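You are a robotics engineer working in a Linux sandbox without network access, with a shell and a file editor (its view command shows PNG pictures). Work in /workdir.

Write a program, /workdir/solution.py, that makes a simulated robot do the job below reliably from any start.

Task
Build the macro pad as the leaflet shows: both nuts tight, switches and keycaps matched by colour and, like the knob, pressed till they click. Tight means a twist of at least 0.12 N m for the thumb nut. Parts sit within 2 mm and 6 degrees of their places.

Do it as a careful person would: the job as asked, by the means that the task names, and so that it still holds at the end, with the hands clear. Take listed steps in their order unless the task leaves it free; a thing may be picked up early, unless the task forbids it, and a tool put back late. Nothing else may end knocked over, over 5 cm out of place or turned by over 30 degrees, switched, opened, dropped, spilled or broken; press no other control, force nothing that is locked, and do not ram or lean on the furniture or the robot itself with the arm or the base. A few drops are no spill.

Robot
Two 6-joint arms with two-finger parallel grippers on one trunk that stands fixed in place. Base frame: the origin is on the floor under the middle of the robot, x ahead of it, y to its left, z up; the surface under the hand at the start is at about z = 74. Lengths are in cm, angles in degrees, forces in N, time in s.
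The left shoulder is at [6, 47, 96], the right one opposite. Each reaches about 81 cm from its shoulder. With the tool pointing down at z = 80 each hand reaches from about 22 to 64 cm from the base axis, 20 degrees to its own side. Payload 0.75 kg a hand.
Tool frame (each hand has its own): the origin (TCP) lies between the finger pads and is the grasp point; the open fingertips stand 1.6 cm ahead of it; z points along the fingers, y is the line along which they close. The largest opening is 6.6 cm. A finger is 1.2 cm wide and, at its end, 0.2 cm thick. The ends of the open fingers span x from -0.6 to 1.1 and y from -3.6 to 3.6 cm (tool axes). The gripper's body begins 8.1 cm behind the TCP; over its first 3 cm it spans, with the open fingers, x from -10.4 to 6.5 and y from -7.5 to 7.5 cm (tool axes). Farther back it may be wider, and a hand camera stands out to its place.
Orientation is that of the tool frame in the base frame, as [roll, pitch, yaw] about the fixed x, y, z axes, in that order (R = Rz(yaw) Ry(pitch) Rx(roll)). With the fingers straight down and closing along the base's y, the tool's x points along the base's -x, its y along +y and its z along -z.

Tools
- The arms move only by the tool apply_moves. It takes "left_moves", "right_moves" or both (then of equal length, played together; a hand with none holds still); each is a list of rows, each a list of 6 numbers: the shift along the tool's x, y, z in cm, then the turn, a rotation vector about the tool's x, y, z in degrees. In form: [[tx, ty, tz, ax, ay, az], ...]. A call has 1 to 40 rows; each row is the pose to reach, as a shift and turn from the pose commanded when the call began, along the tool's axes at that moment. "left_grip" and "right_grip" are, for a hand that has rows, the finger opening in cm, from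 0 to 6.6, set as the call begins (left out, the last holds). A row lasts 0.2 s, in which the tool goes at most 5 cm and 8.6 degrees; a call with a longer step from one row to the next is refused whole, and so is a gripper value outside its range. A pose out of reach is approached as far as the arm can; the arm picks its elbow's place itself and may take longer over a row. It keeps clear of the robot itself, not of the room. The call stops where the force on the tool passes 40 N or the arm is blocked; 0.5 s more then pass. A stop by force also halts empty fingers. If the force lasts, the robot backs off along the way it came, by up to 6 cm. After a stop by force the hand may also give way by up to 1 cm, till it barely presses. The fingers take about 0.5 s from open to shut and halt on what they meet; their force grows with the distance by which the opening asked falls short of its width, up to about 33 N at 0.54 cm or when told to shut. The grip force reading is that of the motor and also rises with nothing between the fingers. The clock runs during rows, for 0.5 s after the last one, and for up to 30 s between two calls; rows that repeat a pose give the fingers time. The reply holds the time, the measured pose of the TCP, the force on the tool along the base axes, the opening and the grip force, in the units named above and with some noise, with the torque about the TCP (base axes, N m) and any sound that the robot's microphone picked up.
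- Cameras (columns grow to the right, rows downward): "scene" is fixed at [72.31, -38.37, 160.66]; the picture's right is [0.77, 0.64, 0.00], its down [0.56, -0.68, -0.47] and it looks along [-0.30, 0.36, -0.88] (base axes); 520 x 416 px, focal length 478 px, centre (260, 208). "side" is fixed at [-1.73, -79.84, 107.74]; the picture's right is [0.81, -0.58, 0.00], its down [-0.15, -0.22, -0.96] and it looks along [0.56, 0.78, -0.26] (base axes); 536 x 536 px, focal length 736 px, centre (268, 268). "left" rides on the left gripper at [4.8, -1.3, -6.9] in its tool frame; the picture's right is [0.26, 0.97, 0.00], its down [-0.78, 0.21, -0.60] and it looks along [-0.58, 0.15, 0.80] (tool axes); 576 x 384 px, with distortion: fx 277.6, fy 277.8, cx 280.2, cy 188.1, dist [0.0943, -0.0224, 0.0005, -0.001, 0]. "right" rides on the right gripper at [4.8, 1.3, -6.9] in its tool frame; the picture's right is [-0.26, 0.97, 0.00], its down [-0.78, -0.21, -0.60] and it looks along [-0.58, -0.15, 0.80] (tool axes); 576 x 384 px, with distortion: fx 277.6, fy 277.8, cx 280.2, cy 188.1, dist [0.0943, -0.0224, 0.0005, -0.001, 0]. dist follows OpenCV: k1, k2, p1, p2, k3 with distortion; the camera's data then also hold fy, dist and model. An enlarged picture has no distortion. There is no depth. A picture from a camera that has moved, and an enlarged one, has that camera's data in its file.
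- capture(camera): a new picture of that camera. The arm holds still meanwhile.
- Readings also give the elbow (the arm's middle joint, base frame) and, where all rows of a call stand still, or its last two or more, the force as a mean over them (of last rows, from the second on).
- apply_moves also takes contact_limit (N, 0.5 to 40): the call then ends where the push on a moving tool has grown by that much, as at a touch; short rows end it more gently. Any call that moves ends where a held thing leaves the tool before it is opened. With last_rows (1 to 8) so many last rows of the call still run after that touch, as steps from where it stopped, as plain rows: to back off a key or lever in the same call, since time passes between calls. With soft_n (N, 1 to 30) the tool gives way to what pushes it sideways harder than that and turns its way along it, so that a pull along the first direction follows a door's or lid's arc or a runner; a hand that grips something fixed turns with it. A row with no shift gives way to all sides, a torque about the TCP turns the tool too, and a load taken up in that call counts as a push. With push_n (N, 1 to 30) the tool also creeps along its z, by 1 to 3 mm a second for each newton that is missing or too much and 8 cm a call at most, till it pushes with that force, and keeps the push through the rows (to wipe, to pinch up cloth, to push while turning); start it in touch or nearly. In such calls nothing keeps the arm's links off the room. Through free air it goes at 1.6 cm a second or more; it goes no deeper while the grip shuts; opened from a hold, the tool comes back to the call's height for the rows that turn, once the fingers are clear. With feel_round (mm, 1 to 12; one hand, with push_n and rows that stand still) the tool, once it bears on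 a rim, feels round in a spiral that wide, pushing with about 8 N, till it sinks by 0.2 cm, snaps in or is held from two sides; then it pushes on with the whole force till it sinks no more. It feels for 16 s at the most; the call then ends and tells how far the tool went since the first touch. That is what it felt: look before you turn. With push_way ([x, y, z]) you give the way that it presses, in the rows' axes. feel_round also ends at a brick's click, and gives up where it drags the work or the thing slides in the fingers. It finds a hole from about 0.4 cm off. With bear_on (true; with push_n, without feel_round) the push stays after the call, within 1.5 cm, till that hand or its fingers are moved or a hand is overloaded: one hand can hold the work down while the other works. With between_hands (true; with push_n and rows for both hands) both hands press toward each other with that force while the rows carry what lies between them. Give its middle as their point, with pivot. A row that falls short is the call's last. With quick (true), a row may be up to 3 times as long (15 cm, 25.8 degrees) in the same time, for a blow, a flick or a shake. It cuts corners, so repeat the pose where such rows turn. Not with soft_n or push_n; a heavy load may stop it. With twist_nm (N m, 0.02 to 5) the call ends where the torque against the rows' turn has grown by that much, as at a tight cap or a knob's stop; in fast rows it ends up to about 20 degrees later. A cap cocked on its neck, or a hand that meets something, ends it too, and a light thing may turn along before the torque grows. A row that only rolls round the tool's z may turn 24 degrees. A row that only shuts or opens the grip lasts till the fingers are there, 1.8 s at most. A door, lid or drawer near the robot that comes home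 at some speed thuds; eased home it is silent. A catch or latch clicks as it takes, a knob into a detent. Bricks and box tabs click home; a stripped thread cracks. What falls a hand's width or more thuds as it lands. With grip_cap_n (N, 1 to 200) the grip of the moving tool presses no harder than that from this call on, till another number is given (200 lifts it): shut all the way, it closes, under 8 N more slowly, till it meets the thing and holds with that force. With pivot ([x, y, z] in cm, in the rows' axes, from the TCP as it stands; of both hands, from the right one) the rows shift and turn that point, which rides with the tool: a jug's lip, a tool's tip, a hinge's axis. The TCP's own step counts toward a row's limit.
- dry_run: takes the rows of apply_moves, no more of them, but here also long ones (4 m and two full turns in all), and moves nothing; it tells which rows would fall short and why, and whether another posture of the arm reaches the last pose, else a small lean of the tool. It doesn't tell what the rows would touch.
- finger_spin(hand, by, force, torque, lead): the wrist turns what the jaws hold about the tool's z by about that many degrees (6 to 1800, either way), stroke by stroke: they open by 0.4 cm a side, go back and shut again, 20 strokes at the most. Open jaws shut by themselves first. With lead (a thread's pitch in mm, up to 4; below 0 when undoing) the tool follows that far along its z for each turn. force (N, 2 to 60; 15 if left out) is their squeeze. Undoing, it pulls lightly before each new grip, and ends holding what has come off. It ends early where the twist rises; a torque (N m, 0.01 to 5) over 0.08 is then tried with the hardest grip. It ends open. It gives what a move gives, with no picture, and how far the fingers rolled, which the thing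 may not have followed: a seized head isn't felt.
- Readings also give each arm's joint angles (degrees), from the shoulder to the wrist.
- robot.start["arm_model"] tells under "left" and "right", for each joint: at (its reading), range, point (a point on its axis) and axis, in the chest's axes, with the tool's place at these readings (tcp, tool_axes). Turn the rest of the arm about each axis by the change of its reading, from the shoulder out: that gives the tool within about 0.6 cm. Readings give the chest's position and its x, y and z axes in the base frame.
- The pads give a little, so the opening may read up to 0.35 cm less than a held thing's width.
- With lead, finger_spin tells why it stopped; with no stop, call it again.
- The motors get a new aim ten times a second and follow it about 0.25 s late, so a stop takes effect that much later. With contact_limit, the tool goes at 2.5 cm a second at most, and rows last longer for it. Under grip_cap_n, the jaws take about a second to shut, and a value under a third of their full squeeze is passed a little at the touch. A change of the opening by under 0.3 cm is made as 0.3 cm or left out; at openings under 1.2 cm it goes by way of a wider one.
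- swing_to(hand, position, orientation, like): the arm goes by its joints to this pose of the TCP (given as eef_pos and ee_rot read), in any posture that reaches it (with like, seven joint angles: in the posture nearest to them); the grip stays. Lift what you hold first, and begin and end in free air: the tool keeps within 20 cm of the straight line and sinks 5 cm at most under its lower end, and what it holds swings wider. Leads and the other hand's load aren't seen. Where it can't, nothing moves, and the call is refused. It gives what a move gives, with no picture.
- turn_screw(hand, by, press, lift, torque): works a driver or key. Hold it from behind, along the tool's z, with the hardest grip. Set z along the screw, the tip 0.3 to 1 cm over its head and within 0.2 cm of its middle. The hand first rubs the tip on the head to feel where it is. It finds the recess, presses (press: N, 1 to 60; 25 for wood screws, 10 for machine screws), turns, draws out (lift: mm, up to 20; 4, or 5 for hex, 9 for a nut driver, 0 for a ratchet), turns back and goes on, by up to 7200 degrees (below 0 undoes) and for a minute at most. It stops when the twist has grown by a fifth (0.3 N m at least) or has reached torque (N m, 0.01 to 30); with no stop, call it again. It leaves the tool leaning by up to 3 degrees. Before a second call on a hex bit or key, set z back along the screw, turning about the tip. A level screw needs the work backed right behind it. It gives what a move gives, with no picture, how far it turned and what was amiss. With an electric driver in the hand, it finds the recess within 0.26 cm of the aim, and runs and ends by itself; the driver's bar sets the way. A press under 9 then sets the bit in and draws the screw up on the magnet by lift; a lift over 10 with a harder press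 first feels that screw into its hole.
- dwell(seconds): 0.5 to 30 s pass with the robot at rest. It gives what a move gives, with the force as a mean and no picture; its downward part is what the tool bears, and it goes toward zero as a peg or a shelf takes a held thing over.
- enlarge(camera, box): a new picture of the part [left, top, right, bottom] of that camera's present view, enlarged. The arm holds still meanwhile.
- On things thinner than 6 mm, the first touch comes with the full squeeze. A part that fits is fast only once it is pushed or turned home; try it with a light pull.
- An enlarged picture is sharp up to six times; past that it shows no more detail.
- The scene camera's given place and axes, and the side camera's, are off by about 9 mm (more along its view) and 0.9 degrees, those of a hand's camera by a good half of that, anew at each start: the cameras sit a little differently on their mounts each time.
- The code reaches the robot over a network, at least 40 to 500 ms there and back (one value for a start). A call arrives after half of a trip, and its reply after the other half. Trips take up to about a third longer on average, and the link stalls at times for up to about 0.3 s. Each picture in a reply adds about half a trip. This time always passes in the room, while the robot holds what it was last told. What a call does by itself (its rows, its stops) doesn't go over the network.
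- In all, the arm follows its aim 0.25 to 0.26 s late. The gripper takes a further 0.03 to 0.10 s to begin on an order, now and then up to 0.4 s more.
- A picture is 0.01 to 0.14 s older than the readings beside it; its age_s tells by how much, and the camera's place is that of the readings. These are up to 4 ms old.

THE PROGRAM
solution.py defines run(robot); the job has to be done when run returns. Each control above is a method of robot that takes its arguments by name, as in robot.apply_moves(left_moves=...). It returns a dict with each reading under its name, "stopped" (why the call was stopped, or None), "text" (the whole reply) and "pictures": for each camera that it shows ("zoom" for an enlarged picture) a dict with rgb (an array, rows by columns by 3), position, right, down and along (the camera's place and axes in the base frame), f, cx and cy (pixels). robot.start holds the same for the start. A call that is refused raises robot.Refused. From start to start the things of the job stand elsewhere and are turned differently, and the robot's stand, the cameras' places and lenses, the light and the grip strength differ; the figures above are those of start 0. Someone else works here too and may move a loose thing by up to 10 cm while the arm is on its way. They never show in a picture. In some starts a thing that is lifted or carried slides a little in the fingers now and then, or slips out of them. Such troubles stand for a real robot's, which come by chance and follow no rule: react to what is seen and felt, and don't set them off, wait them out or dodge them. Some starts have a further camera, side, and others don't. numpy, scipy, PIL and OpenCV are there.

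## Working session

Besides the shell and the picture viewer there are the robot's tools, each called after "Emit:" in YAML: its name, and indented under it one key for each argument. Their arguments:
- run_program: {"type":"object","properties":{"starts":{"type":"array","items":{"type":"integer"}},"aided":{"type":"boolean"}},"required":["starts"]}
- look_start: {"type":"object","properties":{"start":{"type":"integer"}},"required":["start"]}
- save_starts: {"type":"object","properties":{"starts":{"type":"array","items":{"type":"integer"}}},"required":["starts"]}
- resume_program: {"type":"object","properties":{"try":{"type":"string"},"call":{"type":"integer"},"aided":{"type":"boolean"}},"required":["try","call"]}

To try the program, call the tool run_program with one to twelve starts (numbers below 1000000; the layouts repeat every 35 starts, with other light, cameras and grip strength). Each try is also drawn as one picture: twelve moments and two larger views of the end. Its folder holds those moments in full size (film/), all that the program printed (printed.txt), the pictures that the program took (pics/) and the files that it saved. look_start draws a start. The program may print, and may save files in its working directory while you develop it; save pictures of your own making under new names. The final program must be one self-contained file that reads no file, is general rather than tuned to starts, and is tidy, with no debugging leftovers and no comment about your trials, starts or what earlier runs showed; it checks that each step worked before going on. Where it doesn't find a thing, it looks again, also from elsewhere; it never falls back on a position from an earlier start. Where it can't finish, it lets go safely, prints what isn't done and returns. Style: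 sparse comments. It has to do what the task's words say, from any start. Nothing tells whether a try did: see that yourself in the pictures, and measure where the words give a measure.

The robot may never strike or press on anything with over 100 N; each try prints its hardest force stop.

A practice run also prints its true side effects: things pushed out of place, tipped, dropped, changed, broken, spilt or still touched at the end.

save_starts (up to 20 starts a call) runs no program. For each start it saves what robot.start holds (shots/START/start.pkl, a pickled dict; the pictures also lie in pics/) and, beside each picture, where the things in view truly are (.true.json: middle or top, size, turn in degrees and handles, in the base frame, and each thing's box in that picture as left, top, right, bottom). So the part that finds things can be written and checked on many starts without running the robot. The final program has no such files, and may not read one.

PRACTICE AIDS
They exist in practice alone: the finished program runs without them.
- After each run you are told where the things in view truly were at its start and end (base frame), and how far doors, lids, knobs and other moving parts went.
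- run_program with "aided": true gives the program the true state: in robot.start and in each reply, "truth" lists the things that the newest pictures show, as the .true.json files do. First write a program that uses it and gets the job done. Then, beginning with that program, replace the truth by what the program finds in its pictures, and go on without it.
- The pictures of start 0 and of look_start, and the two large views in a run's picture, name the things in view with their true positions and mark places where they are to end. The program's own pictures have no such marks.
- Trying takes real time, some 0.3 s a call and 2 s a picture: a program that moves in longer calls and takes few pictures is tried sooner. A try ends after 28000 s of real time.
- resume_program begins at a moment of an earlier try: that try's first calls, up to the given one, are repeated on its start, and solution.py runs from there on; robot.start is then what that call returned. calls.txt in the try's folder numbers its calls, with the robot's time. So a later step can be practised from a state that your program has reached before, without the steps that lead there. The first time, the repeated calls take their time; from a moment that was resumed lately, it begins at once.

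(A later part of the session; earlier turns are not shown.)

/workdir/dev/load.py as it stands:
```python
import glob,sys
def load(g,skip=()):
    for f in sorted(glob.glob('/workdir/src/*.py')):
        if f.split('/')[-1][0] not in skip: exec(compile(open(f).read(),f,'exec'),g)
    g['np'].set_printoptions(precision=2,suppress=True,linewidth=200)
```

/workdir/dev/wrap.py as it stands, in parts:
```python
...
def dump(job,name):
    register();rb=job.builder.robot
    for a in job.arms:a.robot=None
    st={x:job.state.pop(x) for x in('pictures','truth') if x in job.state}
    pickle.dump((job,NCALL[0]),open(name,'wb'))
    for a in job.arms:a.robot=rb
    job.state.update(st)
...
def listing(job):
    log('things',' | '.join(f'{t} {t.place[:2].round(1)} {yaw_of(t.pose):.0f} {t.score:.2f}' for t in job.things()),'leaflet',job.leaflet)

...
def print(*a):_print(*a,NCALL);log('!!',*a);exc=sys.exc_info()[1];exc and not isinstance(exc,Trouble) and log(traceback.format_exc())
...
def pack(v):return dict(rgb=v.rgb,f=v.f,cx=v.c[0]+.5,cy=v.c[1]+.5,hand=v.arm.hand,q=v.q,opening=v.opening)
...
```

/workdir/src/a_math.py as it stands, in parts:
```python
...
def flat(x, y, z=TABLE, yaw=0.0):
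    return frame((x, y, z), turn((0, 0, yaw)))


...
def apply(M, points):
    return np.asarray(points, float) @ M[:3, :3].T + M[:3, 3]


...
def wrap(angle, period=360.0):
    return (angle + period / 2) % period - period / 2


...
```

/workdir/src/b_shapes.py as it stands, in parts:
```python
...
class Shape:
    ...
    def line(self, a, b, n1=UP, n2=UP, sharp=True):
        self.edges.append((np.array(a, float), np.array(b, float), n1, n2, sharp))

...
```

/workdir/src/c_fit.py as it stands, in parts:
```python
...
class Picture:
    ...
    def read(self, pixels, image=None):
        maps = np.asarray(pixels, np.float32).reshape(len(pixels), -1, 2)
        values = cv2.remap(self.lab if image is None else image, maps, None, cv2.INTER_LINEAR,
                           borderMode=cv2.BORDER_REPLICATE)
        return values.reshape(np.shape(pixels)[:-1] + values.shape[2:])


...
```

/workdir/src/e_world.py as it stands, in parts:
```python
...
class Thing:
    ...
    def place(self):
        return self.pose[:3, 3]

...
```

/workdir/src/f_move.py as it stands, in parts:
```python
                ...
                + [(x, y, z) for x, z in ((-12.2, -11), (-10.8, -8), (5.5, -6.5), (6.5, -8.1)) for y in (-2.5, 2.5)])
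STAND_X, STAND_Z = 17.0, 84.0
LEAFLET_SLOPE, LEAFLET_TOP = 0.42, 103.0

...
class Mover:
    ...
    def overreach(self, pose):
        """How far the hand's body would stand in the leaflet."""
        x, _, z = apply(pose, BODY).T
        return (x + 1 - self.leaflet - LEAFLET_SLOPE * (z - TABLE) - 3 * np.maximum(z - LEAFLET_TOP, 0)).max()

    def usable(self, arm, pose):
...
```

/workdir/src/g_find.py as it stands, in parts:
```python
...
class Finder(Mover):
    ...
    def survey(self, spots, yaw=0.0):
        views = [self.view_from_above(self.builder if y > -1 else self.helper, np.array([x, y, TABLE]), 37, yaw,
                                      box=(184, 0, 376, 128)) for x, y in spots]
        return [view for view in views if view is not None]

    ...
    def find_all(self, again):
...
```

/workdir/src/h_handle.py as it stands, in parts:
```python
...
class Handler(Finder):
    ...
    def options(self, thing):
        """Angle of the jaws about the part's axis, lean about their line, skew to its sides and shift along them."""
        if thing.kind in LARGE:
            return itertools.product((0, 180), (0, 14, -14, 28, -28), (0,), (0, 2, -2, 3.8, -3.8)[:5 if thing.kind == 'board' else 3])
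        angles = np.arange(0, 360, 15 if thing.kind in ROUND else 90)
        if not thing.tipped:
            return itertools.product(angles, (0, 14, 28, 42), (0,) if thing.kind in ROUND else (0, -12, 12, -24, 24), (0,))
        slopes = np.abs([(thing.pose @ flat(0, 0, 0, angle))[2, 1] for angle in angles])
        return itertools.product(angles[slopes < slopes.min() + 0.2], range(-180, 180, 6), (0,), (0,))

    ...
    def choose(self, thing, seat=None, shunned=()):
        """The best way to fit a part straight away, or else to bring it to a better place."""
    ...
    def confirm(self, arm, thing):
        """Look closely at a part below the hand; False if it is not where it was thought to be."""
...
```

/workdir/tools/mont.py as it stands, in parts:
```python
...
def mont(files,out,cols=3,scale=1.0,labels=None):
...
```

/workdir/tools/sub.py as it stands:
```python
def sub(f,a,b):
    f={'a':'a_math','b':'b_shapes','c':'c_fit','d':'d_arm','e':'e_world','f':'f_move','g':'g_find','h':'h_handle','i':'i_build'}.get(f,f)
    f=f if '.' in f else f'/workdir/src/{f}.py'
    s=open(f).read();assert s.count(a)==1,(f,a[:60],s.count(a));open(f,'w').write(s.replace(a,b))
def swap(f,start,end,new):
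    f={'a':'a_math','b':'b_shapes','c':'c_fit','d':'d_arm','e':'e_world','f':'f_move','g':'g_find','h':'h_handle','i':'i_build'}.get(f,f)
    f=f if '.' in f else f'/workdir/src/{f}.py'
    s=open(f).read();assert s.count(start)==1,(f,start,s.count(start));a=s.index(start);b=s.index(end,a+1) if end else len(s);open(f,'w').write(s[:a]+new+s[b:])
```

View /workdir/view/m.png

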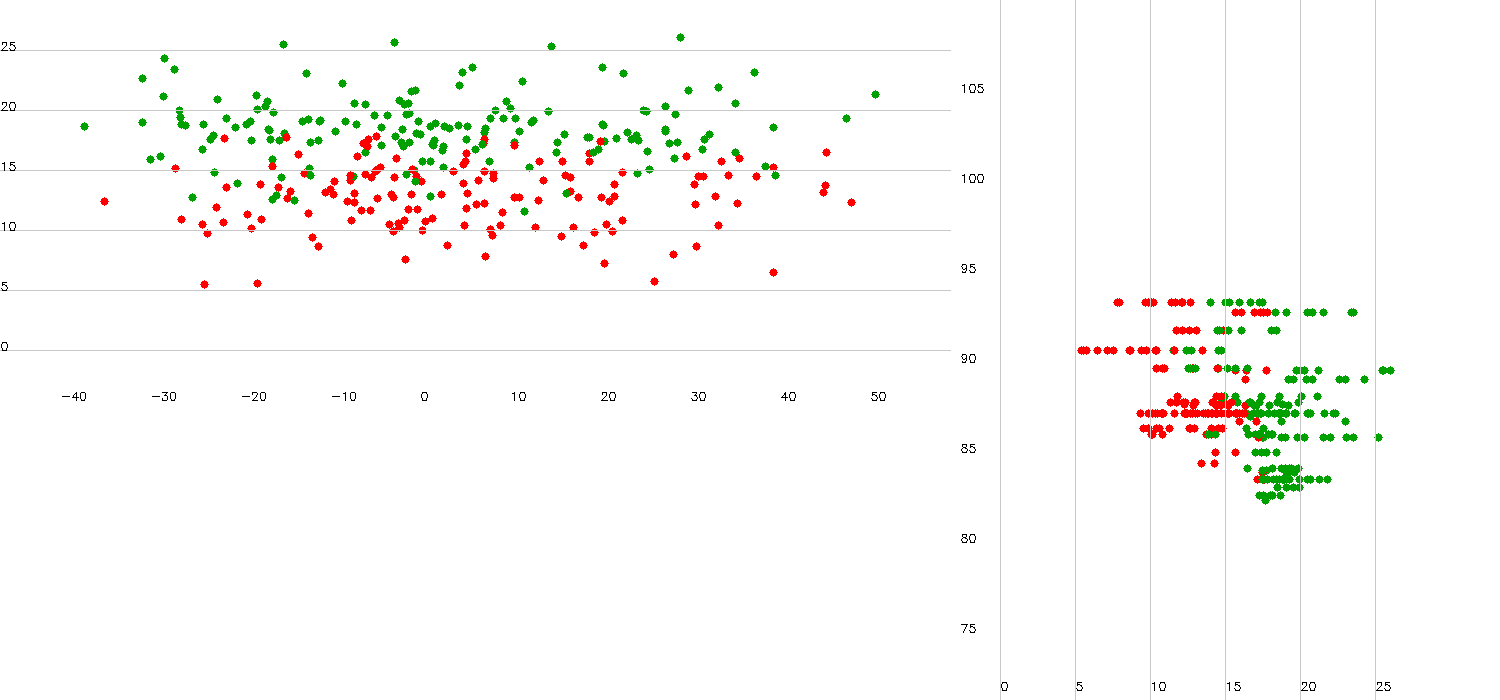

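View /workdir/runs/036_start82/pics/000_side.png

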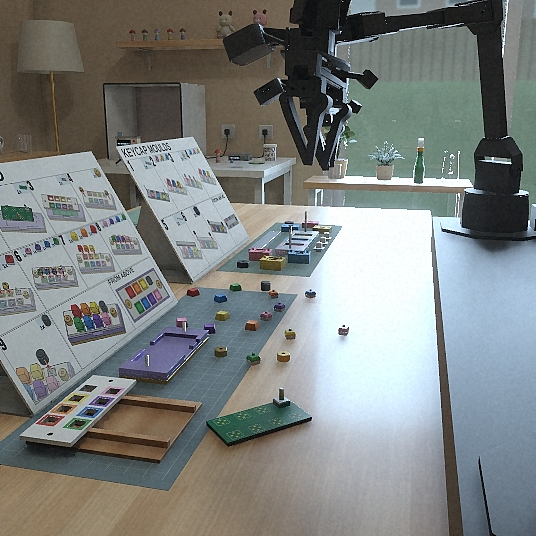

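```bash
cd /workdir && python - <<'E'
import pickle,numpy as np,glob,sys,re
sys.path.insert(0,'/workdir/dev')
from load import load;load(globals())
D=pickle.load(open('/tmp/dry.pkl','rb'));bad=np.array([d[3] for d in D]);P=np.array([d[1] for d in D])
from scipy.optimize import differential_evolution
def clr(th):
    X,Z=th[:2];out=[]
    for k in range(2,len(th),4):
        for sy in (1,-1):
            c=(P@np.r_[th[k],sy*th[k+1],th[k+2],1])[:,:3]
            out.append(np.hypot(np.maximum(c[:,0]-X,0),np.maximum(c[:,2]-Z,0))-th[k+3])
    return np.min(out,0)
def loss(th):
    c=clr(th);return np.sum(np.logaddexp(0,np.where(bad,c,-c)*3))
for n in(2,3):
  r=differential_evolution(loss,[(16.9,17.1),(82,86)]+[(-13,7),(0,8),(-20,0),(1,9)]*n,maxiter=300,seed=1,tol=1e-4,polish=False)
  c=clr(r.x);print(r.x,r.fun,'missed',np.sum(bad&(c>0)),c[bad].max(),'false',np.sum(~bad&(c<0)))
B=np.array([apply(p,BODY) for p in P])
for r in(2,3,4,5,6,7):
  d=np.hypot(np.maximum(B[...,0]-17,0),np.maximum(B[...,2]-83.5,0)).min(1);print(r,np.sum(bad&(d>r)),np.sum(~bad&(d<r)))
E
```

```text
[16.9  84.33  0.33  6.   -7.99  2.5  -0.66  2.23 -4.05  4.78] 37.69701731965356 missed 12 0.8298556062814804 false 8
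[ 16.9   84.67  -0.65   2.22  -4.01   4.77   0.52   5.89  -8.36   2.47   6.99   7.98 -15.51   3.42] 36.83892130580932 missed 11 0.8365496165002044 false 9
2 85 40
3 43 80
4 15 97
5 1 120
6 0 138
7 0 151
```

```bash
cd /workdir && PYTHONPATH=tools python - <<'E'
from sub import *
sub('f',"STAND_X, STAND_Z = 17.0, 84.0\n","""# Balls (centre, radius) that the controller keeps clear of the robot's stand.
GUARDS = np.array([(x, side * y, z, r) for x, y, z, r in ((-0.7, 2.2, -4, 5.2), (0.3, 6, -8, 3)) for side in (-1, 1)])
STAND_X, STAND_Z = 17.0, 84.3
""")
sub('f',"""        x, _, z = apply(pose, BODY).T
        return not np.any((x < STAND_X) & (z < STAND_Z)) and z.min() > TABLE + 1.5
""","""        x, _, z = apply(pose, np.r_[GUARDS[:, :3], BODY]).T
        clearance = np.hypot(np.maximum(x - STAND_X, 0), np.maximum(z - STAND_Z, 0))
        return np.all(clearance > np.r_[GUARDS[:, 3], [0.3] * len(BODY)]) and z.min() > TABLE + 1.5
""")
sub('h',"(0, 14, 28, 42), (0,) if","(0, 15, 30, 45), (0,) if")
E
cat > tools/plan1.py <<'E'
import sys,glob,re,os;sys.path.insert(0,'/workdir/dev')
from load import load;load(globals())
def job_from(line):
    class RB:start={'pictures':{'left':None,'right':None}}
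    job=Job(RB());line,lf=line[7:].split(' leaflet ');job.leaflet=float(lf)
    for item in line.split(' | '):
        m=re.match(r'(?:(\w+) )?(\w+) \[\s*(\S+)\s+(\S+)\s*\] (\S+)',item);c,k,x,y,a=m.groups()
        t=Thing(k,flat(float(x),float(y),TABLE+1.3*(k=='plate'),float(a)),c,PROPPED if k in('plate','board') else RESTING)
        if k=='case':job.pad=t
        else:job.loose.append(t)
        if k=='plate':job.tray=Thing('tray',flat(float(x),float(y),TABLE,float(a)))
    return job
def layouts():
    L={}
    for f in sorted(glob.glob('/workdir/runs/*/log.txt')):
        for l in open(f):
            if l.startswith('things') and 'case' in l and 'leaflet' in l:L[int(f.split('start')[1].split('/')[0])%35]=l.strip();break
    return L
if __name__=='__main__':
  for n,l in sorted(layouts().items()):
    job=job_from(l);out=[]
    for t in job.loose:
        ways=job.ways(t)
        try:w=job.choose(t);ok=w.cost
        except Trouble:ok=None
        if ok is None or ok>3:out.append(f'{t} {t.place[:2]} n={len(ways)} cost={ok and round(ok,1)} lean={ways[0].lean if ways else None}')
    print(n,job.leaflet,out,flush=True)
E
time python tools/plan1.py
```

```text
0 65.5 []
1 58.75 ['yellow cap [ 61.5 -21.6] n=4 cost=4.3 lean=45']
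2 59.25 ['green cap [ 61.2 -10.4] n=2 cost=6.2 lean=45', 'pink cap [55.7 -0.5] n=9 cost=4.1 lean=45']
3 63.25 ['knob [ 65.6 -13.3] n=2 cost=3.8 lean=45', 'blue cap [54.3 -1.3] n=14 cost=4.2 lean=45', 'orange cap [59.6  2.9] n=4 cost=5.7 lean=45']
4 62.75 ['yellow cap [53.1  0.5] n=17 cost=4.1 lean=45', 'orange cap [59.7  7.9] n=6 cost=4.6 lean=30', 'blue cap [61.8 -5.8] n=3 cost=3.8 lean=45']
5 60.25 ['green cap [ 58.9 -20.2] n=9 cost=3.2 lean=30', 'orange cap [57.3  2.3] n=7 cost=4.0 lean=45']
6 65.25 ['orange cap [61.1 -4.5] n=3 cost=3.7 lean=45']
7 62.0 ['yellow switch [59.6  4.9] n=4 cost=4.9 lean=30']
8 58.25 ['orange cap [54.1  1.6] n=13 cost=4.2 lean=45']
9 58.5 ['yellow switch [55.6 -3.4] n=8 cost=4.2 lean=45']
10 59.25 ['knob [61.8 -8.7] n=2 cost=4.0 lean=45', 'green cap [56.1  1. ] n=7 cost=4.0 lean=45']
11 63.0 ['knob [ 68.6 -17.8] n=0 cost=None lean=None', 'orange cap [56.9 -3.3] n=9 cost=4.1 lean=45', 'yellow cap [59.3  1.1] n=5 cost=3.8 lean=45']
12 61.5 ['red cap [ 60.9 -18. ] n=8 cost=3.0 lean=30']
13 63.75 ['green cap [62.  -9.6] n=4 cost=4.1 lean=45', 'pink cap [61.2 -0.5] n=1 cost=7.5 lean=45']
14 60.75 ['yellow cap [ 61.9 -37.7] n=2 cost=6.5 lean=45', 'yellow cap [ 62.5 -26.7] n=3 cost=17.9 lean=45', 'blue cap [ 62.9 -24.2] n=3 cost=14.0 lean=45', 'pink cap [ 63.5 -21.6] n=3 cost=13.6 lean=45', 'purple switch [56.3  1.4] n=8 cost=4.1 lean=45']
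15 63.75 ['knob [ 71.6 -17.5] n=0 cost=None lean=None']
16 59.0 ['green cap [ 60.8 -11.5] n=2 cost=6.2 lean=45', 'pink cap [55.4 -0.1] n=8 cost=6.0 lean=45']
real	1m35.446s
user	1m34.091s
sys	0m0.087s
```

```bash
cd /workdir && grep -h "^things" runs/036_start84/log.txt runs/034_start81/log.txt runs/033_start15/log.txt | fold -w 220; python - <<'E'
import cv2,json,numpy as np
from tools.mont import mont
ims=[]
for s in(11,14,15):
    im=cv2.imread(f'shots/{s}/pics/000_scene.png');ims.append(cv2.resize(im,None,fx=1.2,fy=1.2,interpolation=cv2.INTER_CUBIC))
mont(ims,'view/m.png',3,1.0,['11','14','15'])
E
ls shots/15/pics
```

```text
things plate [50.2 38.1] -92 0.00 | board [36.5 40. ] -107 0.00 | yellow cap [ 61.9 -37.7] 78 0.59 | yellow cap [ 62.5 -26.7] 74 0.59 | blue cap [ 62.9 -24.2] 76 0.59 | pink cap [ 63.5 -21.6] 79 0.59 | yellow cap [47.6 -
3.8] 30 0.85 | blue cap [53.6 -8.4] 57 0.76 | green cap [ 58.1 -16.6] 37 0.87 | red cap [ 38.6 -14.3] -2 0.71 | orange switch [40.1 -6.3] 5 0.71 | knob [ 40.4 -10.2] 0 0.72 | blue switch [ 24.6 -11.6] -11 0.83 | green sw
itch [27.6 10.9] 43 0.73 | red switch [30.2  3.2] 63 0.68 | nut [34.7 13.6] 1 0.81 | pink switch [38.5  4.9] 77 0.77 | yellow switch [40.8  0.3] 81 0.78 | pink cap [45.6  1.9] 11 0.80 | purple switch [56.3  1.4] 13 0.71 
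| purple cap [56.9  6. ] 82 0.85 | orange cap [56.4 18.4] 84 0.86 | nut [38.5 23.9] -0 0.75 | case [46.  13.6] -88 0.00 leaflet 60.75
things plate [54.3 32.2] -67 0.00 | board [45.1 36.7] -55 0.00 | blue switch [ 41.1 -28. ] -10 0.72 | green cap [ 51.6 -21.5] 6 0.80 | red cap [ 55.5 -29.9] 53 0.82 | knob [ 68.6 -17.8] 0 0.75 | orange switch [ 48.5 -17.
2] 16 0.75 | pink cap [49.2 -6.6] -1 0.83 | red switch [40.7 -9.7] 8 0.72 | pink switch [44.7 -8.5] 7 0.72 | blue cap [ 46.  -12.1] 13 0.74 | nut [31.3  5.2] 4 0.84 | green switch [39.9  4.7] 3 0.71 | purple switch [46.2
 -3.1] 67 0.73 | purple cap [48.3  4.6] -3 0.82 | yellow switch [54.7  1.1] 21 0.72 | orange cap [56.9 -3.3] 77 0.88 | yellow cap [59.3  1.1] 67 0.88 | nut [33.6 16.1] -5 0.81 | case [52.4 14.3] -161 0.00 leaflet 63.0
things plate [49.6 31.1] -105 0.00 | board [39.8  2.9] 72 0.00 | blue switch [ 33.  -23.6] 47 0.76 | red cap [ 46.1 -24.2] 10 0.78 | green cap [ 52.9 -22.2] 62 0.88 | purple switch [59.2 -3.9] 40 0.73 | yellow cap [45.2 
-6.8] 38 0.85 | purple cap [49.4 -8.9] 69 0.85 | blue cap [55.2 -5.9] 21 0.82 | pink cap [ 55.8 -12.2] 30 0.88 | red switch [33.8 -5.7] -6 0.75 | pink switch [38.4 -5.4] 8 0.75 | orange switch [ 43.3 -15.7] -3 0.75 | yel
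low switch [ 44.2 -10.5] 16 0.83 | green switch [30.   1.5] 30 0.73 | nut [33.3  5.8] -7 0.84 | orange cap [58.5  7.7] 42 0.83 | nut [41.1 21.6] -5 0.81 | knob [ 71.6 -17.5] 9 0.68 | case [50.   5.6] -82 0.00 leaflet 63.
75
000_left.json
000_left.png
000_left.true.json
000_right.json
000_right.png
000_right.true.json
000_scene.json
000_scene.png
000_scene.true.json
000_side.json
000_side.png
000_side.true.json
```

View /workdir/view/m.png

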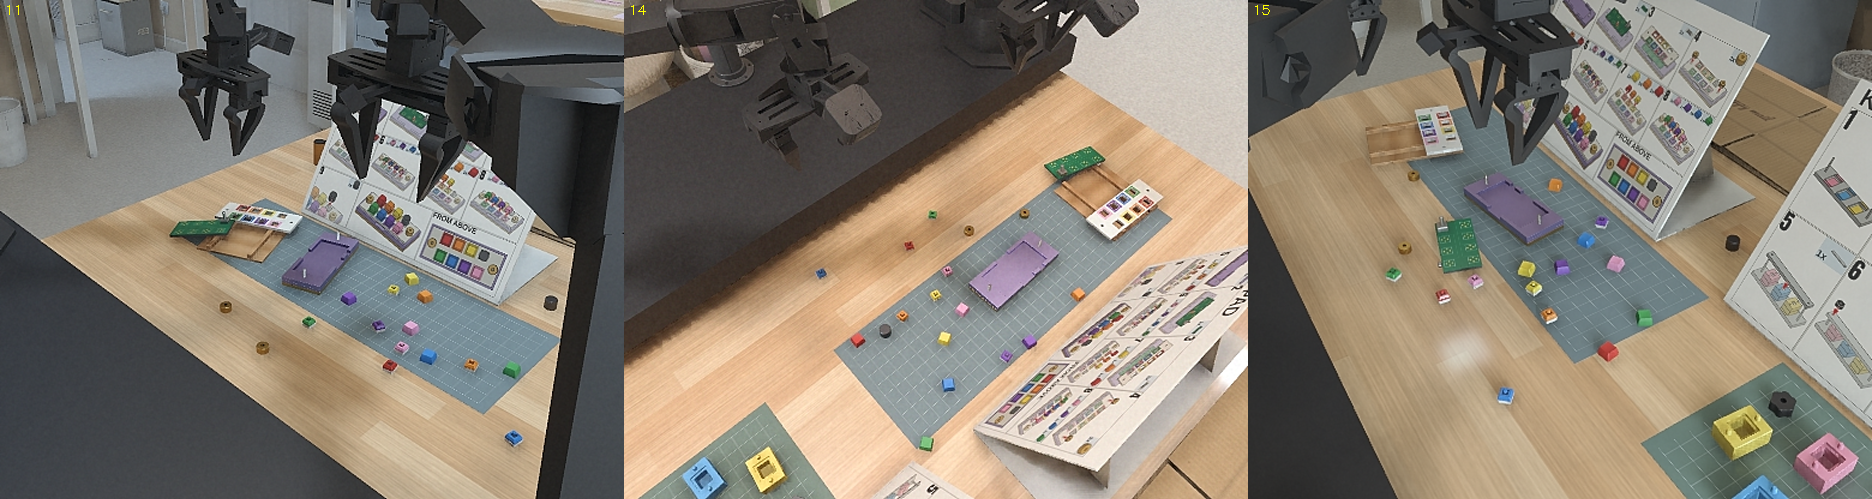

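```bash
cd /workdir
cat > solution.py <<'E'
import sys; sys.path.insert(0,'/workdir/dev')
from load import load; load(globals()); exec(open('/workdir/dev/wrap.py').read())
REC=[];_sv=Job.survey
def sv(s,*a,**k):
    r=_sv(s,*a,**k);REC.append([pack(v) for v in r]);return r
Job.survey=sv
def run(robot):
    job=Job(robot)
    try:job.find_all(False);listing(job)
    except Trouble as e:print(e)
    dump(job,'job.pkl');pickle.dump(REC,open('survey.pkl','wb'))
    print(len(job.loose))
E
```

```text
(no output)
```

Emit:
run_program:
  starts: [87,88,89,90,91,92,93,94,95,96]

```text
start 87: the program ran to its end; ended at 145 s after 77 calls; force stops 0; side effects: none; picture: runs/037_start87/film.png
truly, at the start (base frame, cm): macro pad case middle [44.8, 10.6, 75.6], turned -178.0 degrees; circuit board middle [29.7, 34.5, 76.0], turned 179.0 degrees; switch plate middle [46.6, 30.0, 75.5], turned -87.0 degrees; thumb nut middle [37.8, 19.0, 74.5], turned 174.0 degrees; thumb nut middle [30.1, 2.7, 74.5], turned -150.0 degrees; pad switch middle [34.4, 1.2, 74.8], turned 142.0 degrees; pad switch middle [23.3, 4.4, 74.8], turned -22.0 degrees; pad switch middle [31.7, -2.7, 74.8], turned -88.0 degrees; pad switch middle [31.5, -15.8, 74.8], turned -119.0 degrees; pad switch middle [39.8, 1.5, 74.8], turned -39.0 degrees; pad switch middle [47.3, 3.4, 74.8], turned 29.0 degrees; pad switch middle [39.5, -4.9, 74.8], turned -87.0 degrees; pad keycap middle [43.7, -2.9, 74.6], turned -161.0 degrees; pad keycap middle [53.3, 2.8, 74.6], turned -73.0 degrees; pad keycap middle [45.9, -12.6, 74.6], turned 113.0 degrees; pad keycap middle [38.3, -12.2, 74.6], turned 89.0 degrees
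truly, at the end (base frame, cm): macro pad case middle [44.8, 10.6, 75.6], turned -178.0 degrees; circuit board middle [29.7, 34.5, 76.0], turned 179.0 degrees; switch plate middle [46.6, 30.0, 75.5], turned -87.0 degrees; thumb nut middle [37.8, 19.0, 74.5], turned 174.0 degrees; thumb nut middle [30.1, 2.7, 74.5], turned -150.0 degrees; pad switch middle [34.4, 1.2, 74.8], turned 142.0 degrees; pad switch middle [23.3, 4.4, 74.8], turned -22.0 degrees; pad switch middle [31.7, -2.7, 74.8], turned -88.0 degrees; pad switch middle [31.5, -15.8, 74.8], turned -119.0 degrees; pad switch middle [39.8, 1.5, 74.8], turned -39.0 degrees; pad switch middle [47.3, 3.4, 74.8], turned 29.0 degrees; pad switch middle [39.5, -4.9, 74.8], turned -87.0 degrees; pad keycap middle [43.7, -2.9, 74.6], turned -161.0 degrees; pad keycap middle [53.3, 2.8, 74.6], turned -73.0 degrees; pad keycap middle [45.9, -12.6, 74.6], turned 113.0 degrees; pad keycap middle [38.3, -12.2, 74.6], turned 89.0 degrees
19 [77]

start 88: the program ran to its end; ended at 160 s after 77 calls; force stops 0; side effects: none; picture: runs/037_start88/film.png
truly, at the start (base frame, cm): macro pad case middle [43.6, 20.0, 75.6], turned -93.0 degrees; circuit board middle [31.3, 21.2, 75.3], turned -143.0 degrees; switch plate middle [52.6, 41.4, 75.5], turned -77.0 degrees; thumb nut middle [29.5, 13.6, 74.5], turned 1.0 degrees; thumb nut middle [34.5, 9.7, 74.5], turned -13.0 degrees; pad switch middle [39.5, 3.9, 74.8], turned 99.0 degrees; pad switch middle [32.8, 4.2, 74.8], turned -87.0 degrees; pad switch middle [44.8, -9.8, 74.8], turned 55.0 degrees; pad switch middle [32.8, -3.8, 74.8], turned 104.0 degrees; pad switch middle [38.8, 9.3, 74.8], turned -114.0 degrees; pad switch middle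 [41.9, -4.3, 74.8], turned -87.0 degrees; pad switch middle [53.4, 6.5, 74.8], turned 75.0 degrees; pad keycap middle [48.3, 6.2, 74.6], turned -113.0 degrees; pad keycap middle [49.9, -0.9, 74.6], turned -55.0 degrees; pad keycap middle [58.3, -7.8, 74.6], turned -72.0 degrees; pad keycap middle [37.6, -2.5, 74.6], turned -72.0 degrees
truly, at the end (base frame, cm): macro pad case middle [43.6, 20.0, 75.6], turned -93.0 degrees; circuit board middle [31.3, 21.2, 75.3], turned -143.0 degrees; switch plate middle [52.6, 41.4, 75.5], turned -77.0 degrees; thumb nut middle [29.5, 13.6, 74.5], turned 1.0 degrees; thumb nut middle [34.5, 9.7, 74.5], turned -13.0 degrees; pad switch middle [39.5, 3.9, 74.8], turned 99.0 degrees; pad switch middle [32.8, 4.2, 74.8], turned -87.0 degrees; pad switch middle [44.8, -9.8, 74.8], turned 55.0 degrees; pad switch middle [32.8, -3.8, 74.8], turned 104.0 degrees; pad switch middle [38.8, 9.3, 74.8], turned -114.0 degrees; pad switch middle [41.9, -4.3, 74.8], turned -87.0 degrees; pad switch middle [53.4, 6.5, 74.8], turned 75.0 degrees; pad keycap middle [48.3, 6.2, 74.6], turned -113.0 degrees; pad keycap middle [49.9, -0.9, 74.6], turned -55.0 degrees; pad keycap middle [58.3, -7.8, 74.6], turned -72.0 degrees; pad keycap middle [37.6, -2.5, 74.6], turned -72.0 degrees
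19 [77]

start 89: the program ran to its end; ended at 141 s after 77 calls; force stops 0; side effects: none; picture: runs/037_start89/film.png
truly, at the start (base frame, cm): macro pad case middle [47.0, 15.8, 75.6], turned 107.0 degrees; circuit board middle [38.9, 45.9, 75.3], turned 47.0 degrees; switch plate middle [49.6, 33.7, 75.5], turned -116.0 degrees; thumb nut middle [31.2, 8.7, 74.5], turned 171.0 degrees; thumb nut middle [32.6, 12.6, 74.5], turned 104.0 degrees; pad switch middle [37.8, 3.1, 74.8], turned 143.0 degrees; pad switch middle [30.0, 2.8, 74.8], turned -82.0 degrees; pad switch middle [27.6, -9.2, 74.8], turned -61.0 degrees; pad switch middle [48.7, -25.7, 74.8], turned 15.0 degrees; pad switch middle [38.6, 11.4, 74.8], turned -84.0 degrees; pad switch middle [33.7, -6.1, 74.8], turned -95.0 degrees; pad switch middle [54.5, -10.1, 74.8], turned -101.0 degrees; pad keycap middle [45.2, 2.4, 74.6], turned 21.0 degrees; pad keycap middle [46.5, -4.3, 74.6], turned -91.0 degrees; pad keycap middle [37.8, -9.9, 74.6], turned -111.0 degrees; pad keycap middle [47.7, -21.6, 74.6], turned 110.0 degrees
truly, at the end (base frame, cm): macro pad case middle [47.0, 15.8, 75.6], turned 107.0 degrees; circuit board middle [38.9, 45.9, 75.3], turned 47.0 degrees; switch plate middle [49.6, 33.7, 75.5], turned -116.0 degrees; thumb nut middle [31.2, 8.7, 74.5], turned 171.0 degrees; thumb nut middle [32.6, 12.6, 74.5], turned 104.0 degrees; pad switch middle [37.8, 3.1, 74.8], turned 143.0 degrees; pad switch middle [30.0, 2.8, 74.8], turned -82.0 degrees; pad switch middle [27.6, -9.2, 74.8], turned -61.0 degrees; pad switch middle [48.7, -25.7, 74.8], turned 15.0 degrees; pad switch middle [38.6, 11.4, 74.8], turned -84.0 degrees; pad switch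 middle [33.7, -6.1, 74.8], turned -95.0 degrees; pad switch middle [54.5, -10.1, 74.8], turned -101.0 degrees; pad keycap middle [45.2, 2.4, 74.6], turned 21.0 degrees; pad keycap middle [46.5, -4.3, 74.6], turned -91.0 degrees; pad keycap middle [37.8, -9.9, 74.6], turned -111.0 degrees; pad keycap middle [47.7, -21.6, 74.6], turned 110.0 degrees
19 [77]

start 90: the program ran to its end; ended at 228 s after 128 calls; force stops 0; side effects: none; picture: runs/037_start90/film.png
truly, at the start (base frame, cm): macro pad case middle [49.0, 11.0, 75.6], turned -78.0 degrees; circuit board middle [33.7, 11.1, 75.3], turned 168.0 degrees; switch plate middle [51.0, 33.0, 75.5], turned -81.0 degrees; thumb nut middle [37.0, 21.8, 74.5], turned -137.0 degrees; thumb nut middle [36.3, 15.5, 74.5], turned -54.0 degrees; pad switch middle [34.2, 3.0, 74.8], turned -101.0 degrees; pad switch middle [19.6, 3.3, 74.8], turned -152.0 degrees; pad switch middle [32.0, -8.4, 74.8], turned 51.0 degrees; pad switch middle [28.7, -18.8, 74.8], turned -38.0 degrees; pad switch middle [37.9, 0.5, 74.8], turned 47.0 degrees; pad switch middle [39.9, -6.9, 74.8], turned -96.0 degrees; pad switch middle [36.4, -7.0, 74.8], turned -109.0 degrees; pad keycap middle [42.7, -2.5, 74.6], turned -119.0 degrees; pad keycap middle [47.3, -4.1, 74.6], turned -113.0 degrees; pad keycap middle [41.6, -13.8, 74.6], turned -121.0 degrees; pad keycap middle [56.8, -16.3, 74.6], turned 46.0 degrees
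truly, at the end (base frame, cm): macro pad case middle [49.0, 11.0, 75.6], turned -78.0 degrees; circuit board middle [33.7, 11.1, 75.3], turned 168.0 degrees; switch plate middle [51.0, 33.0, 75.5], turned -81.0 degrees; thumb nut middle [37.0, 21.8, 74.5], turned -137.0 degrees; thumb nut middle [36.3, 15.5, 74.5], turned -54.0 degrees; pad switch middle [34.2, 3.0, 74.8], turned -101.0 degrees; pad switch middle [19.6, 3.3, 74.8], turned -152.0 degrees; pad switch middle [32.0, -8.4, 74.8], turned 51.0 degrees; pad switch middle [28.7, -18.8, 74.8], turned -38.0 degrees; pad switch middle [37.9, 0.5, 74.8], turned 47.0 degrees; pad switch middle [39.9, -6.9, 74.8], turned -96.0 degrees; pad switch middle [36.4, -7.0, 74.8], turned -109.0 degrees; pad keycap middle [42.7, -2.5, 74.6], turned -119.0 degrees; pad keycap middle [47.3, -4.1, 74.6], turned -113.0 degrees; pad keycap middle [41.6, -13.8, 74.6], turned -121.0 degrees; pad keycap middle [56.8, -16.3, 74.6], turned 46.0 degrees
19 [128]

start 91: the program ran to its end; ended at 236 s after 128 calls; force stops 0; side effects: none; picture: runs/037_start91/film.png
truly, at the start (base frame, cm): macro pad case middle [47.0, 8.0, 75.6], turned -90.0 degrees; circuit board middle [36.0, 14.2, 75.9], turned -140.0 degrees; switch plate middle [48.9, 31.2, 75.5], turned -73.0 degrees; thumb nut middle [31.9, 14.0, 74.5], turned -48.0 degrees; thumb nut middle [34.4, 5.3, 74.5], turned -110.0 degrees; pad switch middle [38.3, -5.1, 74.8], turned -135.0 degrees; pad switch middle [21.1, 2.4, 74.8], turned -20.0 degrees; pad switch middle [45.0, -20.2, 74.8], turned 160.0 degrees; pad switch middle [29.2, -22.2, 74.8], turned -149.0 degrees; pad switch middle [54.4, 5.9, 74.8], turned -79.0 degrees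; pad switch middle [45.4, -7.6, 74.8], turned -77.0 degrees; pad switch middle [40.3, -14.5, 74.8], turned -119.0 degrees; pad keycap middle [52.4, -4.6, 74.6], turned -62.0 degrees; pad keycap middle [42.5, -2.8, 74.6], turned -100.0 degrees; pad keycap middle [38.1, -9.5, 74.6], turned -27.0 degrees; pad keycap middle [44.3, -12.7, 74.6], turned -120.0 degrees
truly, at the end (base frame, cm): macro pad case middle [47.0, 8.0, 75.6], turned -90.0 degrees; circuit board middle [36.0, 14.2, 75.9], turned -140.0 degrees; switch plate middle [48.9, 31.2, 75.5], turned -73.0 degrees; thumb nut middle [31.9, 14.0, 74.5], turned -48.0 degrees; thumb nut middle [34.4, 5.3, 74.5], turned -110.0 degrees; pad switch middle [38.3, -5.1, 74.8], turned -135.0 degrees; pad switch middle [21.1, 2.4, 74.8], turned -20.0 degrees; pad switch middle [45.0, -20.2, 74.8], turned 160.0 degrees; pad switch middle [29.2, -22.2, 74.8], turned -149.0 degrees; pad switch middle [54.4, 5.9, 74.8], turned -79.0 degrees; pad switch middle [45.4, -7.6, 74.8], turned -77.0 degrees; pad switch middle [40.3, -14.5, 74.8], turned -119.0 degrees; pad keycap middle [52.4, -4.6, 74.6], turned -62.0 degrees; pad keycap middle [42.5, -2.8, 74.6], turned -100.0 degrees; pad keycap middle [38.1, -9.5, 74.6], turned -27.0 degrees; pad keycap middle [44.3, -12.7, 74.6], turned -120.0 degrees
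18 [128]

start 92: the program ran to its end; ended at 150 s after 77 calls; force stops 0; side effects: none; picture: runs/037_start92/film.png
truly, at the start (base frame, cm): macro pad case middle [46.6, 11.1, 75.6], turned -87.0 degrees; circuit board middle [29.5, 30.4, 76.0], turned 70.0 degrees; switch plate middle [45.0, 31.0, 75.5], turned -77.0 degrees; thumb nut middle [31.7, 10.7, 74.5], turned -26.0 degrees; thumb nut middle [40.3, 7.8, 74.5], turned 179.0 degrees; pad switch middle [30.6, 3.2, 74.8], turned -42.0 degrees; pad switch middle [22.7, -4.2, 74.8], turned 62.0 degrees; pad switch middle [36.3, -24.1, 74.8], turned 134.0 degrees; pad switch middle [27.4, -19.8, 74.8], turned 40.0 degrees; pad switch middle [52.8, 7.1, 74.8], turned -170.0 degrees; pad switch middle [45.7, -0.3, 74.8], turned -93.0 degrees; pad switch middle [33.8, -11.1, 74.8], turned -60.0 degrees; pad keycap middle [40.1, -5.1, 74.6], turned -179.0 degrees; pad keycap middle [47.6, -5.6, 74.6], turned -83.0 degrees; pad keycap middle [42.4, -9.0, 74.6], turned -136.0 degrees; pad keycap middle [43.2, -19.2, 74.6], turned -91.0 degrees
truly, at the end (base frame, cm): macro pad case middle [46.6, 11.1, 75.6], turned -87.0 degrees; circuit board middle [29.5, 30.4, 76.0], turned 70.0 degrees; switch plate middle [45.0, 31.0, 75.5], turned -77.0 degrees; thumb nut middle [31.7, 10.7, 74.5], turned -26.0 degrees; thumb nut middle [40.3, 7.8, 74.5], turned 179.0 degrees; pad switch middle [30.6, 3.2, 74.8], turned -42.0 degrees; pad switch middle [22.7, -4.2, 74.8], turned 62.0 degrees; pad switch middle [36.3, -24.1, 74.8], turned 134.0 degrees; pad switch middle [27.4, -19.8, 74.8], turned 40.0 degrees; pad switch middle [52.8, 7.1, 74.8], turned -170.0 degrees; pad switch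 middle [45.7, -0.3, 74.8], turned -93.0 degrees; pad switch middle [33.8, -11.1, 74.8], turned -60.0 degrees; pad keycap middle [40.1, -5.1, 74.6], turned -179.0 degrees; pad keycap middle [47.6, -5.6, 74.6], turned -83.0 degrees; pad keycap middle [42.4, -9.0, 74.6], turned -136.0 degrees; pad keycap middle [43.2, -19.2, 74.6], turned -91.0 degrees
19 [77]

start 93: the program ran to its end; ended at 136 s after 77 calls; force stops 0; side effects: none; picture: runs/037_start93/film.png
truly, at the start (base frame, cm): macro pad case middle [51.9, 1.2, 75.6], turned 99.0 degrees; circuit board middle [32.3, 24.0, 76.0], turned 178.0 degrees; switch plate middle [46.5, 23.9, 75.5], turned -87.0 degrees; thumb nut middle [34.4, 12.0, 74.5], turned 114.0 degrees; thumb nut middle [28.4, 0.9, 74.5], turned 159.0 degrees; pad switch middle [34.7, -8.9, 74.8], turned 128.0 degrees; pad switch middle [22.8, -7.1, 74.8], turned 137.0 degrees; pad switch middle [22.5, -11.7, 74.8], turned 126.0 degrees; pad switch middle [37.7, -17.2, 74.8], turned 18.0 degrees; pad switch middle [35.9, 7.6, 74.8], turned -148.0 degrees; pad switch middle [42.3, -11.6, 74.8], turned -68.0 degrees; pad switch middle [36.8, -21.2, 74.8], turned -91.0 degrees; pad keycap middle [38.6, 0.3, 74.6], turned -102.0 degrees; pad keycap middle [46.7, -12.4, 74.6], turned -68.0 degrees; pad keycap middle [50.4, -18.9, 74.6], turned -101.0 degrees; pad keycap middle [36.8, -30.8, 74.6], turned -145.0 degrees
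truly, at the end (base frame, cm): macro pad case middle [51.9, 1.2, 75.6], turned 99.0 degrees; circuit board middle [32.3, 24.0, 76.0], turned 178.0 degrees; switch plate middle [46.5, 23.9, 75.5], turned -87.0 degrees; thumb nut middle [34.4, 12.0, 74.5], turned 114.0 degrees; thumb nut middle [28.4, 0.9, 74.5], turned 159.0 degrees; pad switch middle [34.7, -8.9, 74.8], turned 128.0 degrees; pad switch middle [22.8, -7.1, 74.8], turned 137.0 degrees; pad switch middle [22.5, -11.7, 74.8], turned 126.0 degrees; pad switch middle [37.7, -17.2, 74.8], turned 18.0 degrees; pad switch middle [35.9, 7.6, 74.8], turned -148.0 degrees; pad switch middle [42.3, -11.6, 74.8], turned -68.0 degrees; pad switch middle [36.8, -21.2, 74.8], turned -91.0 degrees; pad keycap middle [38.6, 0.3, 74.6], turned -102.0 degrees; pad keycap middle [46.7, -12.4, 74.6], turned -68.0 degrees; pad keycap middle [50.4, -18.9, 74.6], turned -101.0 degrees; pad keycap middle [36.8, -30.8, 74.6], turned -145.0 degrees
19 [77]

start 94: the program ran to its end; ended at 208 s after 128 calls; force stops 0; side effects: none; picture: runs/037_start94/film.png
truly, at the start (base frame, cm): macro pad case middle [45.1, 3.3, 75.6], turned -114.0 degrees; circuit board middle [29.2, 7.9, 76.0], turned 64.0 degrees; switch plate middle [50.8, 24.9, 75.5], turned -71.0 degrees; thumb nut middle [30.9, 7.1, 74.5], turned -163.0 degrees; thumb nut middle [30.2, -2.9, 74.5], turned 83.0 degrees; pad switch middle [25.6, -2.5, 74.8], turned 68.0 degrees; pad switch middle [33.8, -16.8, 74.8], turned -76.0 degrees; pad switch middle [40.1, -23.8, 74.8], turned 66.0 degrees; pad switch middle [26.2, -13.2, 74.8], turned -146.0 degrees; pad switch middle [42.1, -11.8, 74.8], turned -70.0 degrees;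 pad switch middle [33.1, -7.2, 74.8], turned -70.0 degrees; pad switch middle [37.3, -19.7, 74.8], turned -103.0 degrees; pad keycap middle [48.8, -9.0, 74.6], turned 32.0 degrees; pad keycap middle [45.5, -16.1, 74.6], turned -97.0 degrees; pad keycap middle [53.9, -24.3, 74.6], turned -89.0 degrees; pad keycap middle [44.8, -28.3, 74.6], turned 150.0 degrees
truly, at the end (base frame, cm): macro pad case middle [45.1, 3.3, 75.6], turned -114.0 degrees; circuit board middle [29.2, 7.9, 76.0], turned 64.0 degrees; switch plate middle [50.8, 24.9, 75.5], turned -71.0 degrees; thumb nut middle [30.9, 7.1, 74.5], turned -163.0 degrees; thumb nut middle [30.2, -2.9, 74.5], turned 83.0 degrees; pad switch middle [25.6, -2.5, 74.8], turned 68.0 degrees; pad switch middle [33.8, -16.8, 74.8], turned -76.0 degrees; pad switch middle [40.1, -23.8, 74.8], turned 66.0 degrees; pad switch middle [26.2, -13.2, 74.8], turned -146.0 degrees; pad switch middle [42.1, -11.8, 74.8], turned -70.0 degrees; pad switch middle [33.1, -7.2, 74.8], turned -70.0 degrees; pad switch middle [37.3, -19.7, 74.8], turned -103.0 degrees; pad keycap middle [48.8, -9.0, 74.6], turned 32.0 degrees; pad keycap middle [45.5, -16.1, 74.6], turned -97.0 degrees; pad keycap middle [53.9, -24.3, 74.6], turned -89.0 degrees; pad keycap middle [44.8, -28.3, 74.6], turned 150.0 degrees
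18 [128]

start 95: the program ran to its end; ended at 157 s after 77 calls; force stops 0; side effects: none; picture: runs/037_start95/film.png
truly, at the start (base frame, cm): macro pad case middle [50.2, 16.1, 75.6], turned -77.0 degrees; circuit board middle [29.2, 28.3, 75.3], turned 116.0 degrees; switch plate middle [48.3, 34.7, 75.5], turned -103.0 degrees; thumb nut middle [26.7, 13.7, 74.5], turned -167.0 degrees; thumb nut middle [38.2, -0.4, 74.5], turned -59.0 degrees; pad switch middle [38.8, 6.2, 74.8], turned 116.0 degrees; pad switch middle [26.3, 9.4, 74.8], turned -73.0 degrees; pad switch middle [39.2, -11.0, 74.8], turned -124.0 degrees; pad switch middle [37.8, -16.4, 74.8], turned -48.0 degrees; pad switch middle [31.5, 11.0, 74.8], turned -122.0 degrees; pad switch middle [39.3, -4.3, 74.8], turned -123.0 degrees; pad switch middle [31.4, 0.6, 74.8], turned -97.0 degrees; pad keycap middle [43.7, -0.2, 74.6], turned -78.0 degrees; pad keycap middle [43.3, -4.2, 74.6], turned -78.0 degrees; pad keycap middle [46.0, -14.8, 74.6], turned 150.0 degrees; pad keycap middle [46.4, -20.7, 74.6], turned -70.0 degrees
truly, at the end (base frame, cm): macro pad case middle [50.2, 16.1, 75.6], turned -77.0 degrees; circuit board middle [29.2, 28.3, 75.3], turned 116.0 degrees; switch plate middle [48.3, 34.7, 75.5], turned -103.0 degrees; thumb nut middle [26.7, 13.7, 74.5], turned -167.0 degrees; thumb nut middle [38.2, -0.4, 74.5], turned -59.0 degrees; pad switch middle [38.8, 6.2, 74.8], turned 116.0 degrees; pad switch middle [26.3, 9.4, 74.8], turned -73.0 degrees; pad switch middle [39.2, -11.0, 74.8], turned -124.0 degrees; pad switch middle [37.8, -16.4, 74.8], turned -48.0 degrees; pad switch middle [31.5, 11.0, 74.8], turned -122.0 degrees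; pad switch middle [39.3, -4.3, 74.8], turned -123.0 degrees; pad switch middle [31.4, 0.6, 74.8], turned -97.0 degrees; pad keycap middle [43.7, -0.2, 74.6], turned -78.0 degrees; pad keycap middle [43.3, -4.2, 74.6], turned -78.0 degrees; pad keycap middle [46.0, -14.8, 74.6], turned 150.0 degrees; pad keycap middle [46.4, -20.7, 74.6], turned -70.0 degrees
19 [77]

start 96: the program ran to its end; ended at 150 s after 77 calls; force stops 0; side effects: none; picture: runs/037_start96/film.png
truly, at the start (base frame, cm): macro pad case middle [54.4, 10.3, 75.6], turned 117.0 degrees; circuit board middle [37.2, 30.9, 75.5], turned -160.0 degrees; switch plate middle [54.5, 30.6, 75.5], turned -92.0 degrees; thumb nut middle [36.2, 10.2, 74.5], turned -164.0 degrees; thumb nut middle [35.1, 14.4, 74.5], turned 139.0 degrees; pad switch middle [37.5, 2.6, 74.8], turned 108.0 degrees; pad switch middle [37.2, -1.6, 74.8], turned -125.0 degrees; pad switch middle [29.5, -2.6, 74.8], turned -18.0 degrees; pad switch middle [36.6, -13.4, 74.8], turned -129.0 degrees; pad switch middle [42.5, -2.3, 74.8], turned -98.0 degrees; pad switch middle [59.8, -4.8, 74.8], turned 78.0 degrees; pad switch middle [44.4, -7.0, 74.8], turned -125.0 degrees; pad keycap middle [44.2, 4.1, 74.6], turned -75.0 degrees; pad keycap middle [45.7, -11.4, 74.6], turned -83.0 degrees; pad keycap middle [50.5, -12.0, 74.6], turned -124.0 degrees; pad keycap middle [52.9, -27.2, 74.6], turned -84.0 degrees
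truly, at the end (base frame, cm): macro pad case middle [54.4, 10.3, 75.6], turned 117.0 degrees; circuit board middle [37.2, 30.9, 75.5], turned -160.0 degrees; switch plate middle [54.5, 30.6, 75.5], turned -92.0 degrees; thumb nut middle [36.2, 10.2, 74.5], turned -164.0 degrees; thumb nut middle [35.1, 14.4, 74.5], turned 139.0 degrees; pad switch middle [37.5, 2.6, 74.8], turned 108.0 degrees; pad switch middle [37.2, -1.6, 74.8], turned -125.0 degrees; pad switch middle [29.5, -2.6, 74.8], turned -18.0 degrees; pad switch middle [36.6, -13.4, 74.8], turned -129.0 degrees; pad switch middle [42.5, -2.3, 74.8], turned -98.0 degrees; pad switch middle [59.8, -4.8, 74.8], turned 78.0 degrees; pad switch middle [44.4, -7.0, 74.8], turned -125.0 degrees; pad keycap middle [44.2, 4.1, 74.6], turned -75.0 degrees; pad keycap middle [45.7, -11.4, 74.6], turned -83.0 degrees; pad keycap middle [50.5, -12.0, 74.6], turned -124.0 degrees; pad keycap middle [52.9, -27.2, 74.6], turned -84.0 degrees
20 [77]
```

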